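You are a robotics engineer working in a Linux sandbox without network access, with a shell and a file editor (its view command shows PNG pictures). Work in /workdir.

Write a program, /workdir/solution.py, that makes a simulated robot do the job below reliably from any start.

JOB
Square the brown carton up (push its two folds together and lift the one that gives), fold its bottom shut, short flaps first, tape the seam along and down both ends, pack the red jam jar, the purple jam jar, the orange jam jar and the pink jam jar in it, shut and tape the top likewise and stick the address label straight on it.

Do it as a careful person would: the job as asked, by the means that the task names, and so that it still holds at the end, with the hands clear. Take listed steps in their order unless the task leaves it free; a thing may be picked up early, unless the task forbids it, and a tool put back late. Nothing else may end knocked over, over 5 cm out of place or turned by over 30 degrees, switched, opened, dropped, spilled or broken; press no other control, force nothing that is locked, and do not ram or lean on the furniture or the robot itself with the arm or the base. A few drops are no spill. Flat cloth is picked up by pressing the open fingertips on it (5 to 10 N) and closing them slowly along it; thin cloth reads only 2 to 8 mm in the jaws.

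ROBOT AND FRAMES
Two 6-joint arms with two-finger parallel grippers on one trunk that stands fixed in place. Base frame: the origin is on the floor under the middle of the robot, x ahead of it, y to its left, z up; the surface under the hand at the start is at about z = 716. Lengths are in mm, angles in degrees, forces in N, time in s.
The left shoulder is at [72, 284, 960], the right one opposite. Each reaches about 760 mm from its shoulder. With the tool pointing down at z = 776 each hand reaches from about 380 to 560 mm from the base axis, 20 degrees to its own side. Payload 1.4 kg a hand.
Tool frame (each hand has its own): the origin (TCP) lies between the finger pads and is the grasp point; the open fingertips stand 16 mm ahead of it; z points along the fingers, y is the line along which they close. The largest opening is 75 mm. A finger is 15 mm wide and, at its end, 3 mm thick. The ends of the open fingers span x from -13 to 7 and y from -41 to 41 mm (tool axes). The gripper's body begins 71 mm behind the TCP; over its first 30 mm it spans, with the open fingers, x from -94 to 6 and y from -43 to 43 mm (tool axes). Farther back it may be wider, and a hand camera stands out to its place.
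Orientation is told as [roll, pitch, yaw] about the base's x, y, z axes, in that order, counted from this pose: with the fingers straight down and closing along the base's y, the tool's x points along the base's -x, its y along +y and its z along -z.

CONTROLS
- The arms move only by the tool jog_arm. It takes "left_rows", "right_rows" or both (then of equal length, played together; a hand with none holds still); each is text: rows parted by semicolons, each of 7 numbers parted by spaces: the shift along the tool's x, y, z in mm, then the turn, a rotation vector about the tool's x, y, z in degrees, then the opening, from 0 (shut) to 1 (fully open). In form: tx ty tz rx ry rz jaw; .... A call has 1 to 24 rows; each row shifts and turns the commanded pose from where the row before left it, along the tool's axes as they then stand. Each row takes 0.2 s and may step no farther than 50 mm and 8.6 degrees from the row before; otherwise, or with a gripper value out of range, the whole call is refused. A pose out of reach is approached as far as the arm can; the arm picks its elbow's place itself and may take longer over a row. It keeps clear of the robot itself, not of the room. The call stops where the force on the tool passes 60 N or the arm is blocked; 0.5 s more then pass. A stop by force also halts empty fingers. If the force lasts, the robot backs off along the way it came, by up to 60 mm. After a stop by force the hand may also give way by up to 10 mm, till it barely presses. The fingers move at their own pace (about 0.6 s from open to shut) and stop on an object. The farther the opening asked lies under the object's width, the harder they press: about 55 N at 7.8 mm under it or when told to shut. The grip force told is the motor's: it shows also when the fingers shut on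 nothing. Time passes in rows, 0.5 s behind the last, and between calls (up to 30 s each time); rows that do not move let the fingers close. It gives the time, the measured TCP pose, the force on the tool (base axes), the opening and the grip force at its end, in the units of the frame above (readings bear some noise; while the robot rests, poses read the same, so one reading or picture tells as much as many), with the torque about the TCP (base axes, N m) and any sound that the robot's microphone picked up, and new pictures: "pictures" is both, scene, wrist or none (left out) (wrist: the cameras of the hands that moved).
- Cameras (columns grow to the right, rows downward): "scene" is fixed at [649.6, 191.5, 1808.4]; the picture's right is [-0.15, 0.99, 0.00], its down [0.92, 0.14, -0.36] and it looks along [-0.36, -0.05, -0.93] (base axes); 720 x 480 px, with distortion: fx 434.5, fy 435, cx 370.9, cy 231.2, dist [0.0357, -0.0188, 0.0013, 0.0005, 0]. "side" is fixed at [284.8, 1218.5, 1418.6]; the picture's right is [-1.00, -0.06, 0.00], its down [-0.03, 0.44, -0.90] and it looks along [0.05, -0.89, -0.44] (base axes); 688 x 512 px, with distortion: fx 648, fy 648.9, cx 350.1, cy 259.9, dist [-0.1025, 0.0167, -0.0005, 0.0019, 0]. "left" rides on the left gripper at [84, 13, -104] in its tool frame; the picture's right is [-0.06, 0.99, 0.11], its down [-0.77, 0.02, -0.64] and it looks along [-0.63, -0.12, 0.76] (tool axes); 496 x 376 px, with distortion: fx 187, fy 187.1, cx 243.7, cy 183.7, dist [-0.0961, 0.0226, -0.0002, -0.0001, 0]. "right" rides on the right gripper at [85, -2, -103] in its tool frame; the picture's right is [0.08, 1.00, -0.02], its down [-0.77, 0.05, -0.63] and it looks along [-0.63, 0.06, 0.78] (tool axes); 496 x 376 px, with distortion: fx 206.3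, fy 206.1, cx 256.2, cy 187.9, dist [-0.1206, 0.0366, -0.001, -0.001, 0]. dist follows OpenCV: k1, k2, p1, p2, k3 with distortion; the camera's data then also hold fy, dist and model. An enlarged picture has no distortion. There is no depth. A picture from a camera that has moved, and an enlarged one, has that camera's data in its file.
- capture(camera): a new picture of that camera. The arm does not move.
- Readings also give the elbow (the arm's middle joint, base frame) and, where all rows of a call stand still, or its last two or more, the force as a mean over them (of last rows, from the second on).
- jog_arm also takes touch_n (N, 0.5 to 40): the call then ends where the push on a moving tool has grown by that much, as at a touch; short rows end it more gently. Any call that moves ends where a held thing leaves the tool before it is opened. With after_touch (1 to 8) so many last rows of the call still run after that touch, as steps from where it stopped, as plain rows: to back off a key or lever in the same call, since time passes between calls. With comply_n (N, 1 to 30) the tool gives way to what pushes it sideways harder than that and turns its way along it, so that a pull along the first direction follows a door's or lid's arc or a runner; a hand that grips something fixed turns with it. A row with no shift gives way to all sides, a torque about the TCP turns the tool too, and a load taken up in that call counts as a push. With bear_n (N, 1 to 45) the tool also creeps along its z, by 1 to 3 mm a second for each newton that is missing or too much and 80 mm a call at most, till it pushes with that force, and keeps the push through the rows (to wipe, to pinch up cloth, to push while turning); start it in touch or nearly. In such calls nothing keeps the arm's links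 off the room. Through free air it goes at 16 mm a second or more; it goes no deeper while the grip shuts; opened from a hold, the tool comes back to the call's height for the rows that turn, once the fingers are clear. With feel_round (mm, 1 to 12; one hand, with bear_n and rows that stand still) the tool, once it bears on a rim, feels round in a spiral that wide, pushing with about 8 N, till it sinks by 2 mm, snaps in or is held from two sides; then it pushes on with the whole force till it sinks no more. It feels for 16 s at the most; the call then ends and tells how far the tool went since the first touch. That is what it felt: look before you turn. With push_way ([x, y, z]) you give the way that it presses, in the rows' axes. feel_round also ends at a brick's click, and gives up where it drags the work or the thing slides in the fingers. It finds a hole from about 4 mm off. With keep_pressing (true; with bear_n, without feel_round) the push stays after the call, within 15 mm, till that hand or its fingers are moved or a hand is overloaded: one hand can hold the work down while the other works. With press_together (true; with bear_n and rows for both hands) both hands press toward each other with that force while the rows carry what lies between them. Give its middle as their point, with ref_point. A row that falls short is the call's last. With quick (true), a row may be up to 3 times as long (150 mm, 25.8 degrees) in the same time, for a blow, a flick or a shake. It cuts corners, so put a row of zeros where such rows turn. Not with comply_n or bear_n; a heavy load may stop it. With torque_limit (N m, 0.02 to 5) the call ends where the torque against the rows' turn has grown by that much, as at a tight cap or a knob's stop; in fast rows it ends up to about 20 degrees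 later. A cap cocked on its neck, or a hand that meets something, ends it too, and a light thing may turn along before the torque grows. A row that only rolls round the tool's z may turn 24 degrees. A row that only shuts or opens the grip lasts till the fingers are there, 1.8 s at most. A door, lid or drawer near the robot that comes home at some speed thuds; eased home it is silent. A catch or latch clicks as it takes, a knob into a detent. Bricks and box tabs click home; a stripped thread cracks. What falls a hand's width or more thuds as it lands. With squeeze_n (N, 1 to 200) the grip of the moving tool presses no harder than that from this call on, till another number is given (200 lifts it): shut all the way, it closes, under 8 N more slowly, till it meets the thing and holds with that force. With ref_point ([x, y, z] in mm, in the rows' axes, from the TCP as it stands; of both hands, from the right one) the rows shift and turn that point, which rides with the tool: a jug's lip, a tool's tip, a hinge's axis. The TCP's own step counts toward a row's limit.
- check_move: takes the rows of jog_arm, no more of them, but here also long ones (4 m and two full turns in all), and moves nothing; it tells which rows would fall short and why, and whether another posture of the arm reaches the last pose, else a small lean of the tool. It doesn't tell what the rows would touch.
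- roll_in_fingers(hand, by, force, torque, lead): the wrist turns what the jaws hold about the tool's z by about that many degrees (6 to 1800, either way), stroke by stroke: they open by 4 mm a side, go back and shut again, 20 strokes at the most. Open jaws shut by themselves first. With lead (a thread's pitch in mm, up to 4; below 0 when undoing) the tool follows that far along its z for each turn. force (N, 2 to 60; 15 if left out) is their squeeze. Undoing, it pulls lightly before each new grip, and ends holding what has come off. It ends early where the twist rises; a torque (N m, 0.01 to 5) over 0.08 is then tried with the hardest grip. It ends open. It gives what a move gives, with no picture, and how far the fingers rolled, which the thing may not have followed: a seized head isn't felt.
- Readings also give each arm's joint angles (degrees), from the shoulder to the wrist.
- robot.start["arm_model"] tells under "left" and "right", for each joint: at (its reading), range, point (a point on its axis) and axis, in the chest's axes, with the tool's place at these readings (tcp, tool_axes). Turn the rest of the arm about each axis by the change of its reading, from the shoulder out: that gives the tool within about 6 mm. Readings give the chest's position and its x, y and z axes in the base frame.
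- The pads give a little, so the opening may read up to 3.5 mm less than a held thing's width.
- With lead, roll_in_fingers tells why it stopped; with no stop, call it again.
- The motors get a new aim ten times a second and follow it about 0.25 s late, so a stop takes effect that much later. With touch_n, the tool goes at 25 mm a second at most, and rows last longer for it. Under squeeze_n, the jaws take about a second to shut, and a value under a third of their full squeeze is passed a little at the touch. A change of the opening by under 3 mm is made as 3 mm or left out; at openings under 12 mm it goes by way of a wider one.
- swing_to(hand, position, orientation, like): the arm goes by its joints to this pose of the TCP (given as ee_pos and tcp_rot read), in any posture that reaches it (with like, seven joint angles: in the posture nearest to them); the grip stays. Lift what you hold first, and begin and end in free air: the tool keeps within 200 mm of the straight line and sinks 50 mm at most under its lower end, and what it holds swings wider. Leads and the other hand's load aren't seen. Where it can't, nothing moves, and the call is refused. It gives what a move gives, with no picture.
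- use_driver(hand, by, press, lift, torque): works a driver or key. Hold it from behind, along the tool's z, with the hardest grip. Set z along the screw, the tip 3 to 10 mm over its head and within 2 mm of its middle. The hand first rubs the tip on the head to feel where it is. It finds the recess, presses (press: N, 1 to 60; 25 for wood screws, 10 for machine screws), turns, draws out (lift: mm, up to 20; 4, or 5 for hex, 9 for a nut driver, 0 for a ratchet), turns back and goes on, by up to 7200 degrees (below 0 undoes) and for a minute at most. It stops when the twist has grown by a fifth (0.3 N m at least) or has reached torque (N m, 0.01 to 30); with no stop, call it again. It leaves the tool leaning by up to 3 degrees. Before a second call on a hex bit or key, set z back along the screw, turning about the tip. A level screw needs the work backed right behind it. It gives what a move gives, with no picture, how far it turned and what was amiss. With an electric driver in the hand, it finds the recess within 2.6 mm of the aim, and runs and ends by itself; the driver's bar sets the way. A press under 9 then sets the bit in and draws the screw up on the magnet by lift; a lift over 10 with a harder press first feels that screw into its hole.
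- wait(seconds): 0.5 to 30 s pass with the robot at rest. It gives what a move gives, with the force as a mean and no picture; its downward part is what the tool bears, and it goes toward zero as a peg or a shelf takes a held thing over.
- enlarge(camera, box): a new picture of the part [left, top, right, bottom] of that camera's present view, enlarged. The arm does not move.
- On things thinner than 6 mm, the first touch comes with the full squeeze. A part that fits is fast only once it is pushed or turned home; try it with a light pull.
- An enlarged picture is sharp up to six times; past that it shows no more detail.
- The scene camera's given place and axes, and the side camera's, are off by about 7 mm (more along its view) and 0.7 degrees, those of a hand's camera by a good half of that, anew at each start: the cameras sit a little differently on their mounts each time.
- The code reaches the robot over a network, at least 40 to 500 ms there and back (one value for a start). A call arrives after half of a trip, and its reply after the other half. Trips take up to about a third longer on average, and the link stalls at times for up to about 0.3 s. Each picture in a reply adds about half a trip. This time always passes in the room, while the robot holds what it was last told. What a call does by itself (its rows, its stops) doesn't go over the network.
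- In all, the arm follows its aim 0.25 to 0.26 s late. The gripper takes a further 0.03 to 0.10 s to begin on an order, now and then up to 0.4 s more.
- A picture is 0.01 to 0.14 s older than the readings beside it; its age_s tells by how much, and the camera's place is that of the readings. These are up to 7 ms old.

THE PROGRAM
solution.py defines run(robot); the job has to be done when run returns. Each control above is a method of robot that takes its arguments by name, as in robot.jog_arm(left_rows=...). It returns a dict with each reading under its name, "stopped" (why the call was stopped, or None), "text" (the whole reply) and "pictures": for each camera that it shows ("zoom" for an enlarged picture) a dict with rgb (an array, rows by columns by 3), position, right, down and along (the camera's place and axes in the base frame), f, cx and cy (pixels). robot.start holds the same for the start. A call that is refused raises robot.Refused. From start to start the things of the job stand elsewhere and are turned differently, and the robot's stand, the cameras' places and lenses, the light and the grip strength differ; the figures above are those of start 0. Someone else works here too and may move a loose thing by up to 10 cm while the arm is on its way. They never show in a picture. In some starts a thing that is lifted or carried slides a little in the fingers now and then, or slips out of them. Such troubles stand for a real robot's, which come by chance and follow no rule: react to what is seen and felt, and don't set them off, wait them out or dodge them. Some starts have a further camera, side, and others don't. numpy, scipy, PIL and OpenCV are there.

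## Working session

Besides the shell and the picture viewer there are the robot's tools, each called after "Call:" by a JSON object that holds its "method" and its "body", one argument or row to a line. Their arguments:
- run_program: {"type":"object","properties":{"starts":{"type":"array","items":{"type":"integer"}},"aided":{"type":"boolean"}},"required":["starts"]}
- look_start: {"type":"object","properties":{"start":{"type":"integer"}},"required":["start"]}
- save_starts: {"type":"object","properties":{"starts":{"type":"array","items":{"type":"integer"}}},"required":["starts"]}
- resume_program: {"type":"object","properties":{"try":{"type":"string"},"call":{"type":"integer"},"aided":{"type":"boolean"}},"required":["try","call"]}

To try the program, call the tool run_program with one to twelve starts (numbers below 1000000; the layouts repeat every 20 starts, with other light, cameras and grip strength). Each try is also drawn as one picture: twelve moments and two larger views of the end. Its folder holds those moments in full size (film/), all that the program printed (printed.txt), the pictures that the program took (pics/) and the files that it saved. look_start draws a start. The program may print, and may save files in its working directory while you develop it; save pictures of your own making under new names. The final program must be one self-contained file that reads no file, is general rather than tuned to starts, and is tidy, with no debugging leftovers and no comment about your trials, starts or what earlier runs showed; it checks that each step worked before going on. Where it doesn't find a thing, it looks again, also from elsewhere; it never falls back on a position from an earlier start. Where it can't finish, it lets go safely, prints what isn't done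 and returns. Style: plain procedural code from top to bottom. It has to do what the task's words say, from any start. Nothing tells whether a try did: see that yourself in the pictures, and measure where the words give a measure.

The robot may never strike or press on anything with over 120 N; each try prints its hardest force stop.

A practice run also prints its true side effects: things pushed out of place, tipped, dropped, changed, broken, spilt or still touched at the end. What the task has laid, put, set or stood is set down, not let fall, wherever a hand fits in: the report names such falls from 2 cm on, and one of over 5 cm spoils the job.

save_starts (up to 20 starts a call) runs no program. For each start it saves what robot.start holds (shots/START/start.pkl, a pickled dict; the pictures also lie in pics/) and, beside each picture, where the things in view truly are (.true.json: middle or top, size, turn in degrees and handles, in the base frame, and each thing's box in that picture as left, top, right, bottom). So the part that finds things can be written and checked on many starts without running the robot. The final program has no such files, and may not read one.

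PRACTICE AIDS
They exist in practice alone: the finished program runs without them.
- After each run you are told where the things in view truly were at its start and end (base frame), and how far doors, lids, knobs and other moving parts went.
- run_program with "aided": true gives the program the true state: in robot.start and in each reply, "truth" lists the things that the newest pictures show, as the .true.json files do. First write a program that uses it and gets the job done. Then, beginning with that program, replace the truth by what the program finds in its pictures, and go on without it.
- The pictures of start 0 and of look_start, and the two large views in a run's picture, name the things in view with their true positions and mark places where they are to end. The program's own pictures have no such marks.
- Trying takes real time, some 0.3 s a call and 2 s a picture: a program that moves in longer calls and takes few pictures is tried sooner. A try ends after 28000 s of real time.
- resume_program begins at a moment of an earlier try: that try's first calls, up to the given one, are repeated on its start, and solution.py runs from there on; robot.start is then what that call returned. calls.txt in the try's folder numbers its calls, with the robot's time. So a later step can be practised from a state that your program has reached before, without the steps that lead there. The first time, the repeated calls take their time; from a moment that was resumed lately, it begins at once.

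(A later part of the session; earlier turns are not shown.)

```bash
cd /workdir && cat src/d_survey.py src/e_plan.py
```

```text
# ---------------------------------------------------------------- getting to know the arms

def survey_postures(robot, hand, points, steepness, distance, count):
    """Postures far apart from each other, on the hand's own side, from which its camera sees some points."""
    view, side = look(robot, hand), 1 if hand == "left" else -1
    q = np.random.default_rng(1).uniform((-60, -15, 40, -78, 25, -112), (60, 85, 165, 78, 155, 112), (30000, 6))
    spheres = balls(hand, q)
    q = q[(room(spheres, hand).min(axis=0) > 40) & ((side * spheres[..., 1] - spheres[..., 3]).min(axis=1) > 45)]
    p, R = forward(hand, view["arms"][hand][0])
    eye, A = R.T @ (view["eye"] - p), R.T @ view["axes"]
    sights = []
    for p, R, spheres in zip(*forward(hand, q), balls(hand, q)):
        trial = dict(view, eye=p + R @ eye, axes=R @ A, balls=spheres[:16])
        away = trial["eye"] - points.mean(axis=0)
        steep = unit(away)[2]
        sights.append(in_sight(trial, points).mean() - 3 * abs(steep - np.clip(steep, *steepness)) - max(0, norm(away) - distance) / 300)
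    q = q[np.array(sights) >= min(0.78, np.sort(sights)[-60])]
    scaled, chosen = q / vec(25, 25, 30, 40, 35, 70), [0]
    for _ in range(count):
        chosen.append(norm(scaled[:, None] - scaled[chosen]).min(axis=1).argmax())
    return sorted(q[chosen[1:]], key=lambda one: one[5])


def sighting(view):
    """The flat carton's pose in a camera's own axes, with the weights that its six numbers deserve, or None."""
    doubt = np.r_[30, 30, 30, 5, 5, 5, np.zeros(9)]
    numbers, cover, share = fit([develop(view)], brown, upper_face, S["carton"], doubt, (60, 30, 15, 8, 4, 4))
    log("sight", view["n"], view["camera"], fm((numbers - S["carton"])[:6], 1), fm(np.sqrt(np.diag(cover)), 1), "%.2f" % share)  #DEV
    if share < 0.6:
        return None
    A, arm = carton_axes(numbers), np.radians(numbers[PLACE] - view["eye"])
    spin, wobble = np.eye(6), np.eye(6)
    spin[3:, 3:], wobble[:3, 3:] = A[:, [2, 0, 1]], np.cross(arm, np.eye(3))
    cover = 2 * spin @ cover @ spin.T + wobble * vec(0.7, 0.7, 0.7, 0.15, 0.15, 0.15) ** 2 @ wobble.T * (view["camera"] in HANDS)
    return view, (numbers[PLACE] - view["eye"]) @ view["axes"], view["axes"].T @ A, np.linalg.inv(np.linalg.cholesky(cover))


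def calibrate(views):
    """Finds the arms' and the cameras' errors that make all pictures agree on the flat carton. Gives the pictures that do."""
    sightings = [found for found in map(sighting, views) if found]
    # For each arm: the joints' offsets, the base's shift and tilt, the camera's shift and turn. Then the scene camera's, and the hand cameras' scale.
    usual = np.r_[np.tile(np.r_[0, 0.25, 0.3, np.zeros(7), -0.7, np.zeros(6)], 2), np.zeros(6), 1.008]
    spread = np.r_[np.tile(np.repeat([0.5, 2.2, 20, 0.3, 3, 0.25], [3, 3, 3, 2, 3, 3]), 2), 4, 4, 10, 0.45, 0.45, 0.45, 0.01]

    def misses(x):
        parts = [(x[4:] - usual) / spread]
        S["carton"][:4], S["mount"]["scene"] = x[:4], x[38:44]
        for hand, arm in zip(HANDS, x[4:38].reshape(2, -1)):
            S["offsets"][hand], S["mount"][hand] = arm[:6], arm[11:]
            S["base"][hand] = BASE[hand] + arm[6:9], from_rotvec(vec(*arm[9:11], 0))
            ahead = BASE[hand] + vec(280, 0, -100)
            parts.append((forward(hand, joints(hand, *rectified(hand, ahead, DOWN_POSE)) + arm[:6])[0] - ahead - 3 * UP) / 4)
        for view, place, A, weights in sightings:
            eye, C = camera_pose(view)
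            parts.append(weights @ np.r_[eye + C @ place * x[44] ** (view["camera"] in HANDS) - x[:3], rotvec(C @ A @ about(2, -x[3]))])
        return np.concatenate(parts)

    solved = least_squares(misses, np.r_[S["carton"][:4], usual], loss="soft_l1", f_scale=2.0, ftol=1e-4, x_scale=np.r_[5, 5, 5, 1, spread])
    left_over = norm(misses(solved.x)[len(usual) + 6:].reshape(-1, 6))
    S["table"] = S["carton"][2] - CARD / 2
    log("calib", fm(S["carton"][:4], 1), fm(left_over), "scale %.3f" % solved.x[44], *[fm(a, 1) for a in solved.x[4:38].reshape(2, -1)])  #DEV
    return [view for (view, *_), miss in zip(sightings, left_over) if miss < 8]


def overview(robot, hands=HANDS):
    """A picture of the whole table, with the arms out of the way."""
    swing(robot, **{hand: aside(hand) for hand in hands})
    S["scene"] = look(robot, "scene")
    return S["scene"]


def watching(hand, point, aside=0.0):
    """A waypoint from which a hand's camera, held high and some degrees to the side, looks toward a place."""
    way = about(2, aside) @ unit((point - BASE[hand]) * (1, 1, 0))
    place = vec(*(BASE[hand] + 270 * way)[:2], S["table"] + 290)
    return tip(hand, place, lean(way, 22, about(2, -1.5 * aside) @ -way))


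def other_views(robot, hand):
    """Pictures from above and from a hand's camera, with that hand in one place after the other."""
    yield overview(robot, [hand])
    for y in (150, 450, 900):
        swing(robot, **{hand: watching(hand, vec(450, y if hand == "left" else -y, 0))})
        yield from (look(robot, camera) for camera in (hand, "scene"))


def search(robot, name, finder, hand, view=None):
    """What a finder gives from the picture at hand, or else from other views."""
    for view in itertools.chain([view or look(robot, "scene")], other_views(robot, hand)):
        found = finder(robot, view)
        if found is not None:
            return found
    raise Trouble("the %s was not found" % name)


def get_to_know_arms(robot):
    """Looks at the flat carton from many postures, which shows the arms' and cameras' errors and the table's height."""
    S["things"] = {"low things": [(vec(500, 0, 700), np.eye(3), vec(500, 900, 130))], "placard": [(vec(900, 0, 700), np.eye(3), vec(320, 900, 320))],
                   "bench": [(vec(300, -900, 700), np.eye(3), vec(600, 440, 200))]}
    grip(robot, 0.0, 0.0)
    for _ in range(3):
        S["carton"] = search(robot, "carton", lambda _, view: find_flat_carton(view), "left", overview(robot))
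        middle = S["carton"][PLACE] + 75 * carton_axes(S["carton"])[:, 0]
        views = [look(robot, "scene", middle, 260)]
        angles = np.arange(0, 360, 15)
        rim = np.column_stack([np.clip(250 * cos(angles), -180, 180), np.clip(180 * sin(angles), -130, 130), 0 * angles])
        for pair in zip(*[survey_postures(robot, hand, middle + rim @ carton_axes(S["carton"]).T, (0.55, 1), 480, 12) for hand in HANDS]):
            swing(robot, *[(*forward(hand, q), 0.0) for hand, q in zip(HANDS, pair)])
            S["reading"] = robot.wait(seconds=0.5)
            views += [look(robot, hand) for hand in HANDS]
        calibrate(views)
        good = calibrate(views)
        tints = {camera: [view["tint"] for view in good if view["camera"] == camera] for camera in S["mount"]}
        if tints["scene"] and min(len(tints[hand]) for hand in HANDS) >= 8:
            S["tint"] = {camera: np.median(seen, axis=0) for camera, seen in tints.items()}
            return
    raise Trouble("the pictures of the carton do not agree")


def floor_under(point):
    return TRAY_FLOOR * (box_gap(vec(*point[:2], S["table"] + 8, 0)[None], *tray_boxes(S["tray"])[0]) < 0)


def find_jars(robot, view, count, clearness=0.48):
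    """The lids of up to so many jars that stand about the tray or else beside the carton; their size tells their height."""
    def lowered(lid):
        scale = (view["eye"][2] - S["table"] - floor_under(lid) - JAR_SHAPE * np.mean(lids, axis=0)[3]) / (view["eye"][2] - lid[2])
        return vec(*view["eye"], 0) * (1 - scale) + lid * scale

    lids = []
    for around in (lying(S["tray"], 40)[0], carton_frame()[0]):
        if len(lids) < count:
            seen = find_lids(look(robot, "scene", around, 210) if view["camera"] == "scene" else view, around, 210, 72, clearness=clearness)
            more = [lid for lid in seen if box_gap(lid[None], *carton_frame(), HALF_BULK) > -35 and all(norm(lid - known) > 40 for known in lids)]
            lids = (lids + more)[:count]
    return list(map(lowered, lids))


def jar_boxes(lids):
    return [(lid[:3] - UP * 37, about(2, yaw), vec(27, 12, 37)) for lid in lids for yaw in (0, 45, 90, 135)]


def see_jars(robot, view, count):
    def all_of_them(robot, view):
        lids = find_jars(robot, view, count)
        return lids if len(lids) == count else None

    S["tray"] = search(robot, "tray", find_tray, "right", view)
    lids = search(robot, "set of jars", all_of_them, "right", view)
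    S["things"].update(tray=tray_boxes(S["tray"]), jars=jar_boxes(lids))
    return lids


def take_stock(robot):
    """Finds all things on the table."""
    view = overview(robot)
    S["on table"] = find_table(view)
    S["gun"] = search(robot, "tape gun", find_gun, "left", view)
    S["label"] = search(robot, "label", find_label, "left", view)
    see_jars(robot, view, 4)
    S["things"] = {"gun": gun_boxes(S["gun"]), "feeder": feeder_boxes(S["label"]), "tray": S["things"]["tray"], "jars": S["things"]["jars"]}
    known = covered(view, joined(carton_slabs(S["carton"]), *[slab(*box) for boxes in S["things"].values() for box in boxes]), 10)
    S["things"].update(placard=find_placard(view, known), cloth=find_cloth(view), bench=find_bench())


# ---------------------------------------------------------------- holds, and places that leave room for them

def hold(hand, point, R, jaw=0.0, push=0 * UP, at=FINGERTIP):
    """What a hand is to do, told in the axes of the thing that it works on."""
    return hand, point, R, jaw, push, at


def shifted(holds, by, back=0.0):
    """Holds moved aside and drawn back along the fingers, without their push."""
    return [hold(hand, point + by - back * R[:, 2], R, jaw, at=at) for hand, point, R, jaw, _, at in holds]


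def with_jaw(holds, jaw):
    return [(*one[:3], jaw, *one[4:]) for one in holds]


def opposed(left, right, squeeze):
    """Two holds that also squeeze along the level line between them."""
    line = unit((right[1] - left[1]) * (1, 1, 0)) * squeeze
    return [(*one[:4], one[4] + side * line, one[5]) for one, side in ((left, 1), (right, -1))]


ROOM = (0 * X, np.eye(3))


def moved(frame, holds):
    """Holds on a thing, told in the axes in which its frame is."""
    origin, A = frame
    return [(hand, origin + A @ point, A @ R, jaw, A @ push, at) for hand, point, R, jaw, push, at in holds]


def waypoints(frame, holds):
    ways = {}
    for one in moved(frame, holds):
        ways.setdefault(one[0], []).append(tip(*one))
    return ways


def reach(robot, frame, holds, **options):
    """Swings the hands to a hold each."""
    swing(robot, **{hand: way[0] for hand, way in waypoints(frame, holds).items()}, **options)


def work(robot, frame, *stages, step=12.0, **options):
    """Moves the hands through their holds, stage by stage."""
    move(robot, **waypoints(frame, sum(stages, [])), step=step, **options)


def lag_of(frame, one):
    """How far a hand has yet to go to a hold."""
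    return one[1] - (fingertip(one[0], one[5]) - frame[0]) @ frame[1]


def home_in(robot, frame, holds, touch=0 * X, step=8.0, **options):
    """Moves a hand through holds and on, till it has made up its lag behind the last one.
    Gives the frame, moved to where the hand met the thing in the direction of a touch."""
    hand, point, R, jaw, push, at = holds[-1]
    work(robot, frame, holds, step=step, **options)
    lead = 0 * X
    for _ in range(4):
        lag = lag_of(frame, holds[-1])
        met = touch * (lag @ touch)
        log("   lag", fm(lag))  #DEV
        if norm(lag) > 45:
            break
        if norm(lag - met) < 6:
            return frame[0] - frame[1] @ met, frame[1]
        lead = lead + 0.8 * (lag - met)
        work(robot, frame, [hold(hand, point + lead, R, jaw, push, at)], step=step)
    if norm(lag - met) > 15:
        raise Trouble("the hand is held back")
    return frame[0] - frame[1] @ met, frame[1]


def approach(robot, frame, holds, locate):
    """Brings the hands near a thing and looks again from there, till it has stayed where it was. Gives its frame."""
    for _ in range(4):
        reach(robot, frame, holds)
        before, frame = frame, locate(robot)
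        if norm(frame[0] - before[0]) < 10 and norm(rotvec(before[1].T @ frame[1])) < 6:
            reach(robot, frame, holds)
            return frame
    raise Trouble("the thing does not stay in its place")


def take_up(frame, holds, spheres, weight=0.0, middle=FINGERTIP):
    """Notes what a hand has taken with a hold: its balls and middle in the tool's axes, and where it can be put back."""
    hand = holds[0][0]
    S["load"][hand], S["taken"][hand] = (spheres, weight * UP, middle), moved(frame, holds)


def let_loose(hand):
    S["load"][hand] = EMPTY
    S["taken"].pop(hand, None)


def sweep(first, last, step=8):
    return np.linspace(first, last, 2 + int(abs(last - first) / step))


def grid(*ranges):
    return np.stack(np.meshgrid(*ranges, indexing="ij"), axis=-1).reshape(-1, len(ranges)).astype(float)


def placed(places, local):
    """Balls given in a thing's own axes, for each x, y and yaw of it on the table."""
    return carried(places * (1, 1, 0) + UP * S["table"], about(2, places[..., 2]), local)


def best_place(places, bulk, stages, but=(), cost=0.0, leeway=15):
    """The place of a thing that leaves most room round its bulk and for the hands at the stages of a step, and that room.
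    Degrees to a joint's limit count like millimetres. Hands that may lean have some leeway at the beam."""
    A, spheres = about(2, places[:, 2]), placed(places, bulk)

    def postures(hand, point, R, jaw, push, at):
        q = joints(hand, places * (1, 1, 0) + UP * S["table"] + A @ (point - R @ at), A @ R)
        return hand, q, q + give(hand, q, push * UP, at), jaw

    stages = [[postures(*one) for one in stage] for stage in stages]
    least = np.vstack([room(spheres, None, but)[1:], (on_map(S["on table"], spheres) + 6 * bulk[:, 2]).min(axis=1),
                       *[slack(q).min(axis=1) + 20 for stage in stages for _, _, q, _ in stage]]).min(axis=0).clip(None, 30)
    checked = np.zeros(len(places), bool)
    while not checked[best := (least - cost).argmax()]:
        some = np.argsort(np.where(checked, np.inf, cost - least))[:60]
        checked[some] = True
        for stage in stages:
            arms, asked = [balls(hand, q[some], jaw) for hand, q, _, jaw in stage], [(hand, q[some], jaw) for hand, _, q, jaw in stage]
            gaps = [room(arm, None, but)[2:] for arm in arms] + [box_gap(balls(*one), *beam(one[0])) + leeway for one in asked]
            gaps += [balls_gap(*arms) + 14, arms_gap(asked)] if len(arms) == 2 else []
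            least[some] = np.vstack([least[some], *gaps]).min(axis=0)
    return places[best], least[best]


def ease(holds, but=("carton",)):
    """The least room that holds, told in the room's axes, leave the hands."""
    arms = [(hand, joints(hand, point - R @ at, R), jaw) for hand, point, R, jaw, _, at in holds]
    return min(min(slack(q).min() + 20, room(balls(hand, q, jaw), hand, but)[1:].min() + 10) for hand, q, jaw in arms)


def easiest(options, stages_of, enough=25):
    """The first option whose stages leave the hands enough room, or else most."""
    return max(options, key=lambda option: min(ease(sum(stages_of(option), [])), enough))
```

```bash
cd /workdir && cat src/b_motion.py
```

```text
def pose(hand):
    return forward(hand, posture(hand))


def fingertip(hand, at=FINGERTIP):
    p, R = pose(hand)
    return p + R @ at


def opening(hand):
    return S["reading"][hand + "_finger_gap"]


def felt(hand, at=FINGERTIP):
    """The force with which a point of the tool pushes, from how far the joints give."""
    q = posture(hand)
    return np.linalg.lstsq(jacobian(hand, q, at) / SPRINGS[:, None], np.radians(S["aim"][hand][:6] - q), rcond=None)[0]


# ---------------------------------------------------------------- moving

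def strides(hand, track, step, degrees):
    """How many rows each piece of a track of joint angles needs."""
    p, R = forward(hand, track[:, :6])
    turned = np.degrees(np.arccos(np.clip(((R[1:] * R[:-1]).sum(axis=(1, 2)) - 1) / 2, -1, 1)))
    return np.maximum(norm(np.diff(p, axis=0)) / step, turned / degrees)


def between(track, places):
    return np.column_stack([np.interp(places, range(len(track)), column) for column in track.T])


def allowance(hand, q):
    """What to add to true joint angles to have the motors' aims."""
    return give(hand, q, *S["load"][hand][1:]) - misread(hand, q)


def in_rows(tracks):
    """Tracks cut into steps that fit a row, each with the motors' aims put before it."""
    full = {}
    for hand, track in tracks.items():
        track = np.vstack([S["aim"][hand], track])
        motors = np.clip(track[:, :6] + allowance(hand, track[:, :6]), LOWEST, HIGHEST)
        full[hand] = np.column_stack([np.vstack([S["sent"][hand], motors[1:]]), track])
    counts = np.ceil(np.max([strides(hand, track, 48, 8.3) for hand, track in full.items()], axis=0) + 1e-6)
    places = np.concatenate([i + np.arange(1, n + 1) / n for i, n in enumerate(counts)])
    check_tracks(full)  #DEV
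    return {hand: between(track, places) for hand, track in full.items()}


def play(robot, tracks, or_less=False):
    """Plays tracks of true joint angles and openings. It goes on past a few rows that fall only a little short."""
    shortfall = 0.0
    while min(map(len, tracks.values())):
        tracks = in_rows(tracks)
        done, stop, missed = send(robot, {hand: np.array_split(track, math.ceil(len(track) / 24))[0] for hand, track in tracks.items()})
        shortfall += missed
        if shortfall > 40 and not or_less:
            raise Trouble(stop)
        if shortfall > 40:
            return
        tracks = {hand: track[done:, 6:] for hand, track in tracks.items()}


def send(robot, tracks):
    """Makes one call and keeps count of where the motors were sent. Tells how many rows ran, what stopped them, and how badly."""
    rows = {}
    for hand, track in tracks.items():
        p, R = forward(hand, np.vstack([S["sent"][hand], track[:, :6]]))
        steps = [(*(p[i + 1] - p[i]) @ R[i], *rotvec(R[i].T @ R[i + 1]), jaw) for i, jaw in enumerate(track[:, 12])]
        rows[hand + "_rows"] = ";".join(" ".join("%.4f" % number for number in step) for step in steps)
    S["reading"] = reply = robot.jog_arm(**rows)
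    S["heard"] += re.findall(r"\w+", reply.get("heard") or "")
    short = {hand: reply[key] for hand in HANDS for key in reply if key.startswith(hand + " hand out of reach")}
    stop, missed = reply["stopped"] or " ".join(short.values()), math.inf if reply["stopped"] else 4.0 * len(short)
    row = re.search(r"row (\d+)", stop)
    for hand, track in tracks.items():
        track = track[:max(int(row.group(1)), 1)] if row else track
        (a, b), (A, B) = forward(hand, np.vstack([S["sent"][hand], track[:, :6]])[-2:])
        S["sent"][hand], S["aim"][hand] = np.split(track[-1], [6])
        missing = re.search(r"short by ([\d.]+) mm and ([\d.]+)", short.get(hand, ""))
        if missing:
            length, angle = map(float, missing.groups())
            S["sent"][hand] = joints(hand, b + unit(a - b) * length, B @ turn(rotvec(B.T @ A), angle))
            missed += length + angle
        if "measured one" in stop:
            S["sent"][hand] = motor_angles(hand)
        S["unsure"][hand] += 1
        if missing or reply["stopped"]:
            S["unsure"][hand] = math.inf
            take_aim(hand, track[-1, 12])
    after_call(reply)  #DEV
    return len(track), stop, missed


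def take_aim(hand, jaw):
    """Goes on from where the motors were last sent."""
    S["aim"][hand] = np.r_[S["sent"][hand] - allowance(hand, S["sent"][hand]), jaw]


def renew_aim(robot, hand):
    """Tells an arm in free air its whole pose, since after many calls or a stop the count of its steps is no longer exact."""
    (origin, tilt), (p, R) = S["base"][hand], forward(hand, S["sent"][hand])
    orientation = Rotation.from_matrix(tilt.T @ R @ DOWN_POSE).as_euler("xyz", degrees=True)
    was = [fingertip(one) for one in (hand, other(hand))]  #DEV
    try:
        S["reading"] = robot.swing_to(hand=hand, position=(BASE[hand] + (p - origin) @ tilt).tolist(), orientation=orientation.tolist(),
                                      like=S["reading"][hand + "_joint angles"])
        log("   renew", hand[0], S["unsure"][hand], *[fm(fingertip(one) - p, 1) for one, p in zip((hand, other(hand)), was)])  #DEV
        S["unsure"][hand] = 0
    except robot.Refused as refusal:
        print("The %s arm keeps its count for now: %s" % (hand, refusal))


def named(left, right):
    return {hand: part for hand, part in zip(HANDS, (left, right)) if part is not None}


def off_beam(hand, q, jaw):
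    return box_gap(balls(hand, np.array([q, q + allowance(hand, q)]), jaw or 0.0), *beam(hand)).min(axis=0) / 2 - 1


def arms_gap(postures):
    """The room between the arms as their control reckons it; it lets the hands themselves come close."""
    one, two = (balls(hand, q + allowance(hand, q), jaw) - (*S["base"][hand][0] - BASE[hand], 0) for hand, q, jaw in postures)
    return np.minimum(balls_gap(one[..., ARM, :], two[..., LIMB, :]), balls_gap(one[..., LIMB, :], two[..., ARM, :]))


def off_arm(hand, q, jaw, beside):
    return arms_gap([(hand, q, jaw or 0.0), (other(hand), beside[:6], beside[6])]) / 2 - 7


def leaned_off(R, wanted):
    """Tool axes near R at which nothing that is wanted is below zero."""
    nudges = np.array([about(k, angle) for k, angle in ((0, 0.1), (1, 0.1), (2, 0.1), (2, 0))])
    for _ in range(40):
        lack = (np.minimum(wanted(nudges @ R), 0) ** 2).sum(axis=1)
        if lack[3] < 0.5:
            break
        R = turn(lack[3] - lack[:3], 1.0) @ R
    leaned(DEV["hand"], _)  #DEV
    return R


def state_of(hand, way, beside=None):
    """Joint angles and opening for a waypoint (position, axes, opening); an opening of None stays as it is.
    The tool leans about its fingertips where it has to, to keep off the beam and off the other arm in a given state."""
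    jaw = S["aim"][hand][6] if way[2] is None else way[2]

    def solved(R):
        return np.clip(joints(hand, way[0] + (way[1] - R) @ FINGERTIP, R), LOWEST - 4, HIGHEST + 4)

    def wanted(R):
        q = solved(R)
        apart = [] if beside is None or hand in S["taken"] else [off_arm(hand, q, jaw, beside)]
        return np.column_stack([off_beam(hand, q, jaw), *apart])

    DEV["hand"] = hand  #DEV
    return np.r_[solved(leaned_off(way[1], wanted)), jaw]


def move(robot, left=None, right=None, step=15.0, degrees=6.0, or_less=False):
    """Moves the hands together along straight lines through their waypoints."""
    ways = {hand: way if isinstance(way, list) else [way] for hand, way in named(left, right).items()}
    states, starts, tracks = dict(S["aim"]), dict(S["aim"]), {hand: [] for hand in ways}
    for i in range(max(map(len, ways.values()))):
        pairs = {}
        for hand, way in ways.items():
            p, R, jaw = way[min(i, len(way) - 1)]
            pairs[hand] = np.array([starts[hand], state_of(hand, (p, R, starts[hand][6] if jaw is None else jaw))])
            starts[hand] = pairs[hand][1]
        n = math.ceil(max(strides(hand, pair, step, degrees)[0] for hand, pair in pairs.items()) + 1e-6)
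        for k, (hand, pair) in itertools.product(np.arange(1, n + 1) / n, pairs.items()):
            (a, b), (A, B) = forward(hand, pair[:, :6])
            states[hand] = state_of(hand, (a + (b - a) * k, A @ from_rotvec(rotvec(A.T @ B) * k), pair[1, 6]), states[other(hand)])
            tracks[hand].append(states[hand])
    play(robot, tracks, or_less)


def grip(robot, left=None, right=None):
    play(robot, {hand: [np.r_[S["aim"][hand][:6], jaw]] for hand, jaw in named(left, right).items()})


def beam(hand):
    """A box round the robot's beam, both where it is and where an arm's control takes it to be."""
    shift = S["base"][hand][0] - BASE[hand] if hand else 0 * X
    return BEAM[0] + shift / 2, np.eye(3), BEAM[1] + np.abs(shift) / 2


def from_beam(hand):
    """The shift that takes a hand well away from the beam."""
    return max(35 - box_gap(balls(hand, posture(hand)), *beam(hand)), 0) * X


def room(spheres, hand=None, but=()):
    """The distances from balls to the table, the robot's beam and each known thing."""
    boxes = [beam(hand)] + [box for name, parts in S["things"].items() if name not in but for box in parts]
    return np.array([(spheres[..., 2] - spheres[..., 3]).min(axis=-1) - S["table"]] + [box_gap(spheres, *box) for box in boxes])


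def stays_clear(gaps, spheres, distance=22):
    """Whether a way keeps a good distance from everything, except near ends that lie closer."""
    gone = np.r_[0, np.cumsum(norm(np.diff(spheres[..., :3], axis=0)).max(axis=1))]
    asked = np.minimum(np.minimum(gaps[..., :1] + gone / 8, gaps[..., -1:] + (gone[-1] - gone) / 8) - 3, distance)
    return (gaps >= asked).all()


def route(hand, start, goal, beside=None, distance=22):
    """Postures between which the arm can swing freely from start to goal, or None."""
    jaw = max(start[6], goal[6])

    def gaps(spheres):
        return room(spheres, hand) if beside is None else np.vstack([room(spheres, hand), balls_gap(spheres, beside) - 15])

    def free(a, b):
        spheres = balls(hand, np.linspace(a, b, 3 + int(np.abs(b - a).max() / 2))[:, :6], jaw)
        return stays_clear(gaps(spheres), spheres, distance)

    if free(start, goal):
        return np.array([start, goal])
    chance = np.random.default_rng(0)
    nodes = start + (goal - start) * chance.uniform(-0.3, 1.3, (500, 1)).clip(0, 1)
    nodes[:, :6] += chance.normal(size=(500, 6)) * chance.uniform(3, 35, (500, 1))
    p, R = forward(hand, np.array([start, goal])[:, :6])
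    nodes[:8, :6] = np.vstack([joints(hand, p + UP * rise, R) for rise in (40, 80, 130, 200)])
    nodes[8:10, :6] = [(end[0], 10, 70, 60, 90, end[5]) for end in (start, goal)]
    kept = (margin(nodes[:, :6]) > 5) & (gaps(balls(hand, nodes[:, :6], jaw)).min(axis=0) > distance)
    nodes, plain = np.vstack([start, goal, nodes[kept][:200]]), 2 + kept[:10].sum()
    length = norm((nodes[:, None] - nodes)[..., :6] * vec(1.5, 1.5, 1.2, 1, 1, 0.7)) + 10
    length[:plain, :plain] *= 0.6
    cost, paths, offers = {0: 0.0}, {0: [0]}, np.full(length.shape, np.inf)
    offers[0, 2:] = (length[0] + 1.5 * length[1])[2:]
    for _ in range(1200):
        i, j = np.unravel_index(offers.argmin(), offers.shape)
        if np.isinf(offers[i, j]):
            break
        offers[i, j] = np.inf
        if free(nodes[i], nodes[j]):
            cost[j], paths[j] = cost[i] + length[i, j], paths[i] + [j]
            if free(nodes[j], goal):
                return nodes[paths[j] + [1]]
            offers[j] = cost[j] + length[j] + 1.5 * length[1]
            offers[:, [1, *paths]] = np.inf
    return route(hand, start, goal, beside, distance - 12) if distance > 0 else None


def follow(robot, routes, step):
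    """Plays routes of equal length at an even pace."""
    spent = np.r_[0, np.cumsum(np.max([strides(h, r, step, 7.5) for h, r in routes.items()], axis=0) + 1e-6)]
    places = np.interp(np.linspace(0, spent[-1], 1 + math.ceil(spent[-1]))[1:], spent, range(len(spent)))
    play(robot, {hand: between(track, places) for hand, track in routes.items()})
    for hand in routes:
        if S["unsure"][hand] > 15:
            renew_aim(robot, hand)


def evenly(postures):
    gone = np.r_[0, np.cumsum(norm(np.diff(postures, axis=0)) + 1e-6)]
    return between(postures, np.interp(np.linspace(0, gone[-1], 120), gone, range(len(gone))))


def swing(robot, left=None, right=None, step=42.0):
    """Takes the hands through free air to a waypoint each, round all known things and each other."""
    goals = {hand: state_of(hand, way) for hand, way in named(left, right).items()}
    if len(goals) == 2:
        routes = {hand: route(hand, S["aim"][hand], goal) for hand, goal in goals.items()}
        if all(found is not None for found in routes.values()):
            routes = {hand: evenly(found) for hand, found in routes.items()}
            spheres = [balls(hand, track[:, :6], track[:, 6].max()) for hand, track in routes.items()]
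            if stays_clear(balls_gap(*spheres) - 15, np.concatenate(spheres, axis=1)):
                return follow(robot, routes, step)
    for order in itertools.permutations(goals):
        states, routes = dict(S["aim"]), {}
        for hand in order:
            still = states[other(hand)]
            routes[hand] = route(hand, states[hand], goals[hand], balls(other(hand), still[:6], still[6]))
            states[hand] = goals[hand]
        if all(found is not None for found in routes.values()):
            for hand in order:
                follow(robot, {hand: evenly(routes[hand])}, step)
            return
    raise Trouble("no free way for the arm")


SPARE = vec(5, 5, 14, 6, 12, 4)


def slack(q):
    """For each joint, the degrees left to its limits beyond what is kept spare."""
    return np.minimum(q - LOWEST - SPARE, HIGHEST - q - SPARE.clip(0, 8))


def tip(hand, point, R, jaw=None, push=0 * UP, at=FINGERTIP):
    """A waypoint that puts a point of the hand at a place, pushing with a force.
    The tool leans off R if the reach or the beam needs it; a hand that carries something also leans away from the other arm."""
    def postures(R):
        q = joints(hand, point - R @ at, R)
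        return q, q + give(hand, q, push, at)

    def wanted(R):
        q, asked = postures(R)
        apart = [off_arm(hand, asked, jaw, S["aim"][other(hand)]) - 2.5] if hand in S["taken"] else []
        return np.column_stack([slack(q), margin(asked + allowance(hand, asked)) - 2, off_beam(hand, asked, jaw) - 2, *apart])

    DEV["hand"] = hand  #DEV
    return (*forward(hand, postures(leaned_off(R, wanted))[1]), jaw)


def outward(hand, point):
    """Tool axes that lean away from the arm's base, the more the farther off a point is."""
    way = (point - BASE[hand]) * (1, 1, 0)
    return lean(way, np.interp(norm(way), (400, 600), (0, 30)), -way)


def aside(hand, jaw=None):
    """A waypoint beside the robot, out of the cameras' way."""
    return (*forward(hand, vec(80 if hand == "left" else -80, 0, 90, 65, 90, 0)), jaw)


def wake(robot):
    S.update(reading=robot.start, heard=[], things={}, table=718.0, failures=0, aim={}, taken={}, unsure=dict.fromkeys(HANDS, 0))
    S["base"] = {hand: (BASE[hand], np.eye(3)) for hand in HANDS}
    S["offsets"] = {hand: np.zeros(6) for hand in HANDS}
    S["mount"] = {camera: np.zeros(6) for camera in (*HANDS, "scene")}
    S["load"] = {hand: EMPTY for hand in HANDS}
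    S["sent"] = {hand: motor_angles(hand) for hand in HANDS}
    S["tint"] = {}
    for hand in HANDS:
        take_aim(hand, min(opening(hand) / 75, 1.0))
```

```bash
cd /workdir && cat src/i_pack.py && cat dev/tip.py && sed -n 1,75p src/a_arm.py
```

```text
# ---------------------------------------------------------------- packing the jars

JAMS = {"red": (1.05, 0.2, -0.8), "purple": (0.4, -0.1, -0.9), "orange": (0.7, 0.85, -0.4), "pink": (0.85, -0.1, -0.3)}
SLOTS = {"red": (46, 36), "purple": (46, -36), "orange": (-46, 36), "pink": (-46, -36)}
ON_LID = vec(-2, 0, -3)


def close_views(robot, points, steepness, count):
    for q in survey_postures(robot, "right", points, steepness, 260, count):
        swing(robot, right=(*forward("right", q), 0.0))
        yield look(robot, "right")


def jam_samples(view, lids, lid):
    """The colours that a picture shows of a jar's side, between its lid and its paper band."""
    toward = atan(*(view["eye"] - lid[:3])[1::-1]) + np.linspace(-45, 45, 9)
    points = lid[:3] + lid[3] * np.array([(1.08 * cos(angle), 1.08 * sin(angle), -down) for angle in toward for down in (0.75, 0.9, 1.05)])
    nearer = jar_boxes([one for one in lids if norm(one[:3] - view["eye"]) < norm(lid[:3] - view["eye"])])
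    seen = in_sight(view, points) & ~pierced(view, points, joined(disc(lid[:3] - 10 * UP, lid[3] + 3), carton_slabs(S["carton"]), *[slab(*box) for box in nearer]))
    return sample(view["hues"], project(view, points[None]))[0][seen]


def first_jar(robot, lids, colours):
    """The lid of the jar with the first of the colours. One jam that stays hidden is told from the others."""
    def mismatch(order):
        return sum(norm(np.median(samples[k], axis=0) - JAMS[colour]) ** 2 for k, colour in zip(order, colours) if len(samples[k]) >= 12)

    if len(lids) == 1:
        return lids[0]
    views = []
    for unseen, count in enumerate((3, 6)):
        views += close_views(robot, np.array(lids)[:, :3] - 20 * UP, (0.5, 0.7), count)
        samples = [np.vstack([jam_samples(view, lids, lid) for view in views]) for lid in lids]
        if sum(len(some) < 12 for some in samples) <= unseen:
            log("jams", *[fm(lid[:2]) + fm(np.median(k, axis=0) * 100) + str(len(k)) for lid, k in zip(lids, samples) if len(k)], fm(sorted(map(mismatch, itertools.permutations(range(len(lids)))))[:2], 2))  #DEV
            return lids[min(itertools.permutations(range(len(lids))), key=mismatch)[0]]
    raise Trouble("the jams' colours cannot be seen")


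def jar_grasp(lid):
    """The tool's axes for taking a jar by its lid, as upright as the reach and the neighbours allow."""
    def merit(option):
        R = about(2, option[0]) @ about(1, option[1]) @ about(0, option[2]) @ DOWN_POSE
        least = ease([hold("right", lid[:3] + UP * rise, R, 1.0, at=ON_LID) for rise in (0, 28)], ())
        return min(least, 16) + min(least, 24) / 4 - norm(option[1:]) / 2 - abs(wrap(option[0])) / 100, R

    best = max(grid(np.arange(-180, 180, 12), (0, 5, -5, 10, -10, 16, -16), (0, 6, -6)), key=lambda option: merit(option)[0])
    log("grasp", fm(best), "%.0f" % merit(best)[0])  #DEV
    return merit(best)[1]


def take_jar(robot, colours):
    """Takes the jar of the first of the colours that are left, and gives its height."""
    for _ in range(4):
        lids = see_jars(robot, overview(robot), len(colours))
        lid = first_jar(robot, lids, colours)
        others = jar_boxes([one for one in lids if one is not lid])
        S["things"]["jars"] = others
        R = jar_grasp(lid)
        S["things"]["jars"] = jar_boxes(lids)
        swing(robot, watching("left", carton_frame()[0], 40), tip("right", lid[:3] + 55 * UP, R, 1.0))
        again = find_lids(look(robot, "right"), lid, 45, lid[2] - S["table"], lid[3] + np.arange(-0.5, 2.1, 0.5))
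        if again and norm(again[0][:2] - lid[:2]) < 25:
            break
    else:
        raise Trouble("the jar does not stay in its place")
    # The hand's camera judges best across its view.
    lid[:2] += (R @ ((again[0] - lid)[:3] @ R * (0.5, 1, 0)))[:2]
    height, around = JAR_SHAPE * lid[3], [hold("right", lid[:3], R, 1.0, at=ON_LID)]
    home_in(robot, ROOM, shifted(around, 28 * UP))
    work(robot, ROOM, around, step=8)
    grip(robot, right=0.0)
    peek_jars(robot, "gripped")  #DEV
    if abs(opening("right") - 2 * lid[3]) > 7:
        raise Trouble("the jar was missed")
    S["things"]["jars"] = others
    take_up(ROOM, [hold("right", lid[:3], R, at=ON_LID)], np.array([(*ON_LID - down * R[2], lid[3] + 4) for down in (22, height - 22)]), 1.4, -30 * R[2])
    work(robot, ROOM, [hold("right", lid[:3] + UP * rise, R, at=ON_LID) for rise in (28, 98)])
    work(robot, ROOM, [hold("right", lid[:3] + 100 * UP + from_beam("right"), R, at=ON_LID)])
    return ON_LID - height * R[2]


def jar_maps(view):
    """Maps, at the height of a lying jar's middle, of colours that are neither the tray's nor the table's, and of gold."""
    def foreign(hues):
        return np.minimum(norm((hues - tray)[..., :2]), norm(hues[..., :2])) * 4 - 0.4

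    points = table_grid(MAP_X, MAP_Y, 30)
    known = joined(*[slab(*box) for name, boxes in S["things"].items() if name != "tray" for box in boxes])
    free = (S["on table"] > -12) & (norm(points - BASE["right"]) < 600) & in_sight(view, points) & ~covered(view, known, 1, 30)
    bare = free & (norm(points[..., :2] - S["tray"][:2]) < 90)
    tray = np.median(sample(view["hues"], project(view, points))[bare], axis=0) if bare.any() else 0 * X
    return from_above(view, foreign, 30) * free, from_above(view, gold, 30) * free


def find_fallen_jar(views):
    """The x and y of a jar that lies on its side and the way to its lid, or None."""
    bodies, lids = np.swapaxes([jar_maps(view) for view in views], 0, 1)
    sights = (bodies != 0).sum(axis=0) + 0.3
    lid = (lids > 0).sum(axis=0) / sights > 0.32
    body = bodies.sum(axis=0) / sights * (cv2.blur(1.0 * lid, (41, 41)) > 0.003)
    DEV["maps"] = body, lid  #DEV
    score, (x, y, yaw) = best_match(body, lambda x, y: 3 * oblong(x, y, 68, 50) - oblong(x, y, 84, 66), np.arange(0, 180, 6), 56)
    offsets = table_grid(MAP_X - x, MAP_Y - y)[lid, :2]
    offsets = offsets[norm(offsets) < 46]
    log("fallen %.2f" % score, fm((x, y, yaw)), len(offsets))  #DEV
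    if score > 0.45 and len(offsets) > 4:
        way = atan(*offsets.mean(axis=0)[::-1])
        return vec(x, y, way + wrap(yaw - way, 90))


def stand_jar_up(robot, place):
    """Takes a lying jar across its middle, tilts it nearly upright on a free spot and lets it settle.
    A jar so hemmed in that it can be taken only from straight above is first laid down there."""
    def grasp(slant, side, along):
        return [hold("right", along * X, lean(-X, slant, side * X), 1.0, at=vec(-2, 0, -1))]

    frame = lying(place, floor_under(place) + 26)
    option = easiest(grid((42, 35, 28, 21, 5, -15), (1, -1), (3, -12, 16)), lambda option: [moved(frame, shifted(grasp(*option), rise * UP)) for rise in (0, 80)], 12)
    around = grasp(*option)
    reach(robot, frame, shifted(around, 80 * UP))
    home_in(robot, frame, shifted(around, 60 * UP))
    work(robot, frame, around, step=8)
    grip(robot, right=0.0)
    peek_jars(robot, "across %s" % option)  #DEV
    if not 42 < opening("right") < 60:
        raise Trouble("the fallen jar was missed")
    take_up(frame, with_jaw(around, 0.0), vec(0, 0, 0, 42)[None], 1.4, 0 * X)
    work(robot, frame, shifted(with_jaw(around, 0.0), 80 * UP))
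    tilt = 45 + option[0] if option[0] > 20 else 0
    around = moved((UP * (34 * sin(tilt) + 25 * cos(tilt)), about(1, -tilt)), around)
    places = grid(*S["tray"][:2, None] + np.arange(-180, 181, 15), np.arange(-180, 180, 15))
    goal = lying(best_place(places, vec(-15, 0, -8, 42)[None], [around, shifted(around, 70 * UP)], leeway=0)[0], 0)
    log("goal", fm(goal[0]), fm(rotvec(goal[1])))  #DEV
    reach(robot, goal, shifted(with_jaw(around, 0.0), 70 * UP), step=22)
    work(robot, goal, with_jaw(around, 0.0), step=6)
    let_loose("right")
    grip(robot, right=(opening("right") + 4) / 75)
    grip(robot, right=1.0)
    work(robot, goal, shifted(around, 70 * UP, 20))


def pick_up_fallen(robot, count):
    """Stands jars up till so many stand, or no more are seen to lie."""
    for _ in range(count):
        view = overview(robot)
        S["tray"] = search(robot, "tray", find_tray, "right", view)
        lids = find_jars(robot, view, count, 0.58)
        S["things"].update(tray=tray_boxes(S["tray"]), jars=jar_boxes(lids))
        if len(lids) == count:
            return
        middle = lying(S["tray"], 30)[0]
        place = find_fallen_jar([look(robot, "scene", middle, 380), *close_views(robot, middle + grid((-130, 0, 130), (-130, 0, 130), [0]), (0.85, 1), 4)])
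        if place is None:
            return
        stand_jar_up(robot, place)


def pack_jar(robot, colour):
    colours = list(JAMS)[list(JAMS).index(colour):]
    if S["failures"]:
        open_wide(robot)
        pick_up_fallen(robot, len(colours))
    foot = take_jar(robot, colours)
    slot = vec(*SLOTS[colour], 0)

    def lowered(height, jaw=0.0):
        """The jar over its slot; it passes the flaps' edges nearer to the middle."""
        point = slot * np.interp(height, (105, 135), (1, 0.5)) + (height + 2 * CARD - ON_BOTTOM) * UP
        return [hold("right", point, axes(-UP, slot * Y), jaw, at=foot)]

    def locate(robot):
        return see_standing(robot, ("left",), free=())

    frame = approach(robot, locate(robot), lowered(192), locate)
    home_in(robot, frame, lowered(188))
    home_in(robot, frame, sum(map(lowered, np.linspace(165, 45, 5)), []), step=12)
    work(robot, frame, lowered(20), lowered(-2), step=8)
    peek_jars(robot, "in", frame)  #DEV
    if opening("right") < 35:
        raise Trouble("the jar was lost")
    let_loose("right")
    work(robot, frame, lowered(0))
    jaw = (opening("right") + 14) / 75
    grip(robot, right=jaw)
    work(robot, frame, *[lowered(height, jaw) for height in np.linspace(25, 160, 6)], step=15)
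    peek_jars(robot, "out", frame)  #DEV
    middle, A = see_standing(robot, (), ("left",))
    lid = middle + A @ slot, 30, norm(foot - ON_LID) + 2 * CARD
    search(robot, "packed jar", lambda _, view: find_lids(view, *lid, clearness=0.38) or None, "right", look(robot, "right"))


def lay_a_jar(robot, count, k, rng):
    global first_jar
    first_jar = lambda robot, lids, colours: min(lids, key=lambda lid: norm(lid[:2] - [t for t in DEV["truth"] if t["name"] == "jam jar"][k]["centre"][:2]))
    foot = take_jar(robot, list(JAMS)[:count])
    _, p, R, *_ = S["taken"]["right"][0]
    base = p + R @ (foot - ON_LID) + 30 * UP
    def held(a, jaw=0.0, rise=0): return [hold("right", base + rise * UP, turn(vec(cos(a), sin(a), 0), 46) @ R, jaw, at=foot)]
    a = max(rng.uniform(0, 360, 8), key=lambda a: min(ease(held(a) + held(a, 0, 70), ("tray",)), 8))
    work(robot, ROOM, held(a, 0, 70), held(a))
    let_loose("right")
    grip(robot, right=1.0)
    robot.wait(seconds=2)
    work(robot, ROOM, held(a, 1.0, 80))


def run(robot):
    robot = begin(robot)
    wake(robot)
    get_to_know_arms(robot)
    take_stock(robot)
    note_carton(S["carton"])
    rng = np.random.default_rng(int(abs(S["carton"][0]) * 100))
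    for i, k in enumerate(np.tile(rng.permutation(4),2)[:5]):
        try:
            lay_a_jar(robot, sum(t["tilt"] < 30 for t in DEV["truth"] if t["name"] == "jam jar"), k, rng)
        except (Trouble, robot.Refused) as t:
            log("TROUBLE", t, where(t)); let_go(robot)
        overview(robot)
        log("LAID", *[fm(t["centre"]) + "%d/%d" % (t["tilt"], t["yaw"]) for t in DEV["truth"] if t["name"] == "jam jar"])
        for _ in range(3):
            try:
                pick_up_fallen(robot, 4)
                break
            except (Trouble, robot.Refused) as t:
                log("TROUBLE", t, where(t)); let_go(robot)
        overview(robot)
        log("STOOD", *[fm(t["centre"]) + "%d/%d" % (t["tilt"], t["yaw"]) for t in DEV["truth"] if t["name"] == "jam jar"])
        grip(robot, right=0.0)
"""Squares up a carton, tapes its bottom, packs four jam jars, tapes its top and sticks the label on."""
import itertools
import math
import re

import cv2
import numpy as np
from scipy.optimize import least_squares
from scipy.spatial.transform import Rotation

HANDS = ("left", "right")
X, Y, UP = np.eye(3)
S = {}      # what is known of the robot and the work


class Trouble(Exception):
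    """A step that could not be done."""


# ---------------------------------------------------------------- geometry

def vec(*parts):
    return np.array(parts, float)


def norm(v):
    return np.linalg.norm(v, axis=-1)


def unit(v):
    return v / np.maximum(norm(v), 1e-9)[..., None]


def sin(angle):
    return np.sin(np.radians(angle))


def cos(angle):
    return np.cos(np.radians(angle))


def atan(y, x):
    return np.degrees(np.arctan2(y, x))


def wrap(angle, period=360.0):
    return (angle + period / 2) % period - period / 2


def rotvec(R):
    return np.degrees(cv2.Rodrigues(R)[0].ravel())


def from_rotvec(v):
    return cv2.Rodrigues(np.radians(v))[0]


def turn(axis, angle):
    return from_rotvec(unit(axis) * angle)


def about(k, angles):
    """Rotations about the k-th axis, one for each angle."""
    R = np.zeros(np.shape(angles) + (3, 3))
    i, j, c, s = (k + 1) % 3, (k + 2) % 3, cos(angles), sin(angles)
    R[..., k, k], R[..., i, i], R[..., j, j], R[..., j, i], R[..., i, j] = 1, c, c, s, -s
    return R


def axes(z, x):
    """Tool axes with the fingers along z and the tool's x nearest to the given way."""
    z = unit(z)
    x = unit(x - z * (x @ z))
    return np.column_stack([x, np.cross(z, x), z])
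```

```bash
cd /workdir && cat /tmp/g1.py; cat dev/off.py; cat dev/rs; grep -n "def peek_gun" -A22 dev/devlib2.py; python3 /tmp/g1.py 110/125:252,253
```

```text
import sys; sys.path.insert(0,'/workdir/dev')
from off import *
ims=[]
def crop(r,n):
    state(r,n); f=glob.glob('/workdir/runs/%s/views/%03d_*'%(r.replace('/','_start'),n))[0]; v=load_view(f)
    m=from_above(v,red,30)*(S['on table']>-30)*(MAP_Y>0)
    sc,p=best_match(m,lambda x,y:3*oblong(x,y,130,24)-oblong(x,y,150,50),np.arange(0,180,10),90)
    c=lying(p,30)[0]; px=project(v,c+230*np.vstack([np.eye(3)[:2],-np.eye(3)[:2]])@v['axes'].T)
    h,w=v['rgb'].shape[:2]
    if v['camera']!='scene' or not np.isfinite(px).all(): a,b=(0,0),(w,h)
    else: a,b=np.clip([px.min(0),px.max(0)],0,(w,h)).astype(int)
    im=cv2.resize(v['rgb'][a[1]:b[1],a[0]:b[0],::-1],(420,330)); cv2.putText(im,'%s %d %.2f'%(r,n,sc),(4,14),0,.5,(0,255,255)); ims.append(im)
for a in sys.argv[1:]:
    r,ns=a.split(':')
    for n in ns.split(','): crop(r,int(n))
while len(ims)%3: ims.append(ims[0]*0)
cv2.imwrite('/workdir/out/a.png',np.vstack([np.hstack(ims[k:k+3]) for k in range(0,len(ims),3)]))
import glob,sys,os
for _f in sorted(glob.glob('/workdir/src/[a-y]_*.py'))+['/workdir/dev/devlib2.py']: exec(compile(open(_f).read(),_f,'exec'))
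os.makedirs('/tmp/w',exist_ok=True); os.chdir('/tmp/w'); os.system('rm -rf /tmp/w/my /tmp/w/log.txt /tmp/w/moves.pkl')
def read_pose(h): return vec(*S['reading'][h+'_ee_pos']),Rotation.from_euler('xyz',S['reading'][h+'_tcp_rot'],degrees=True).as_matrix()@DOWN_POSE
def loads(f):
    with open(f,'rb') as fh:
        while True:
            try: yield pickle.load(fh)
            except EOFError: return
class Fake:
    Refused=Exception
    def __init__(s,n):
        s.start=pickle.load(open('/workdir/shots/%d/start.pkl'%n,'rb')); s.r=dict(s.start); S['reading']=s.r; s.p={h:read_pose(h) for h in HANDS}
    def capture(s,camera):
        pic=dict(s.start['pictures'][camera])
        if camera in HANDS:
            k=S['reading']; S['reading']=s.start; p0,R0=read_pose(camera); S['reading']=k; p,R=s.p[camera]; D=R@R0.T
            pic['position']=p+D@(pic['position']-p0)
            for k in ('right','down','along'): pic[k]=D@pic[k]
        return dict(s.r,pictures={camera:pic})
    def enlarge(s,camera,box): return dict(s.r,pictures={'zoom':s.start['pictures'][camera]})
    def swing_to(s,**k): return dict(s.r)
    def wait(s,seconds): s.r['clock']+=seconds; return dict(s.r)
    def jog_arm(s,**k):
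        for h in HANDS:
            if h+'_rows' not in k: continue
            rows=np.array([r.split() for r in k[h+'_rows'].split(';')],float); assert len(rows)<=24 and norm(rows[:,:3]).max()<=50 and norm(rows[:,3:6]).max()<=8.6,rows
            p,R=s.p[h]
            for r in rows: p,R=p+R@r[:3],R@from_rotvec(r[3:6])
            s.p[h]=p,R; s.r[h+'_ee_pos']=list(p); s.r[h+'_tcp_rot']=list(Rotation.from_matrix(R@DOWN_POSE).as_euler('xyz',degrees=True)); s.r[h+'_finger_gap']=75*r[6]
        s.r['clock']+=len(rows)*.2+.8; s.r['text']='clock'
        return dict(s.r)
def state(r,n=10**6):
    r=r.replace('/','_start'); k=max(k for k in (int(f[:-4]) for f in os.listdir(f'/workdir/runs/{r}/state')) if k<=n)
    S.clear(); S.update(pickle.load(open(f'/workdir/runs/{r}/state/{k}.pkl','rb'))); return k
def pair(a,b):
    g=norm(a[:,None,:3]-b[None,:,:3])-a[:,None,3]-b[None,:,3]; return '%.0f%s'%(g.min(),fm(np.unravel_index(g.argmin(),g.shape)))
def onto(a,slabs):
    g=np.array([box_gap(a[:,None],*s) for s in zip(*slabs)]); return ' '.join('s%d:%.0f(b%d)'%(k,x.min(),x.argmin()) for k,x in enumerate(g) if x.min()<15)
#!/bin/bash
# usage: rs "RUN/START@CALL ..." "statements"
cd /workdir
python3 - "$@" <<'P'
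import sys
ms,st=sys.argv[1:3]
M=[]
for m in ms.split():
    r,c=m.replace("/","_start").split("@")
    clock=[float(l.split()[1]) for l in open(f"runs/{r}/calls.txt") if l.split()[0]==c][0]
    M.append((clock,r,int(c)))
body="\n".join("        "+l for l in st.split("\n"))
open('/tmp/drv.py','w').write(f'''

def run(robot):
    robot = begin(robot, min({M!r}, key=lambda m: abs(m[0] - robot.start["clock"]))[1:])
    try:
{body}
    except Trouble as t:
        log("TROUBLE", t, where(t))
    print("calls", DEV["n"], "real", round(time.time() - DEV["t0"]))
''')
print(M)
P
./mk dev/d2.py /tmp/drv.py
194:def peek_gun(robot, tag, frame=None):
195-    o = []
196-    if DEV.get("peek", True) and "truth" in robot.start:
197-        DEV["truths"] = [look(robot, "left" if frame is None else "scene")["truth"]]
198-        t = truth("red tape gun")
199-        if t: o = ["gun", fm(t["centre"]), "y%.0f t%.0f" % (t["yaw"], t["tilt"])]
200-        c = best_true(S["carton"]) if t and frame is not None else None
201-        if c is not None:
202-            C, m = about(2, c[YAW]), carton_slabs(np.nan_to_num(c))[0][:4].mean(axis=0)
203-            o = ["gun", fm((t["centre"] - m) @ C - 3 * Y), "y%.0f t%.0f" % (wrap(t["yaw"] - c[YAW], 180), t["tilt"]), "carton", fm((m - frame[0]) @ frame[1]), "y%.0f" % (c[YAW] - S["carton"][YAW])]
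204-        if t and len(S["load"]["left"][0]):
205-            p, R = pose("left"); o += ["in hand", fm(S["in hand"][1].T @ (R.T @ (t["centre"] - p) - S["in hand"][0]))]
206-    if frame is not None:
207-        at = S["in hand"][0] + S["in hand"][1] @ (ROLLER + vec(0, -2.5, 2))
208-        o += ["roller", fm((fingertip("left", at) - frame[0]) @ frame[1]), "F", fm(felt("left", at) @ frame[1]), "R", fm((fingertip("right") - frame[0]) @ frame[1])]
209-    log("@", tag, *o, "g%.1f" % opening("left"), S["heard"][-4:])
210-
211-
212-def tell_lid(view, value, lid):
213-    T = [(norm(vec(*t["centre"][:2]) - lid[:2]), k, t) for k, t in enumerate(t for t in view["truth"] if t["name"] == "jam jar")]
214-    e = min(T, key=lambda x: x[0]) if T else None
215-    log("lid " if view["camera"] == "scene" else "LID", "%.2f" % value, fm(lid, 1), *(("#%d" % e[1], "ERR", fm(vec(*lid[:3]) - (*e[2]["centre"][:2], e[2]["foot_top_z"][1]))) if e else ()))
216-
```

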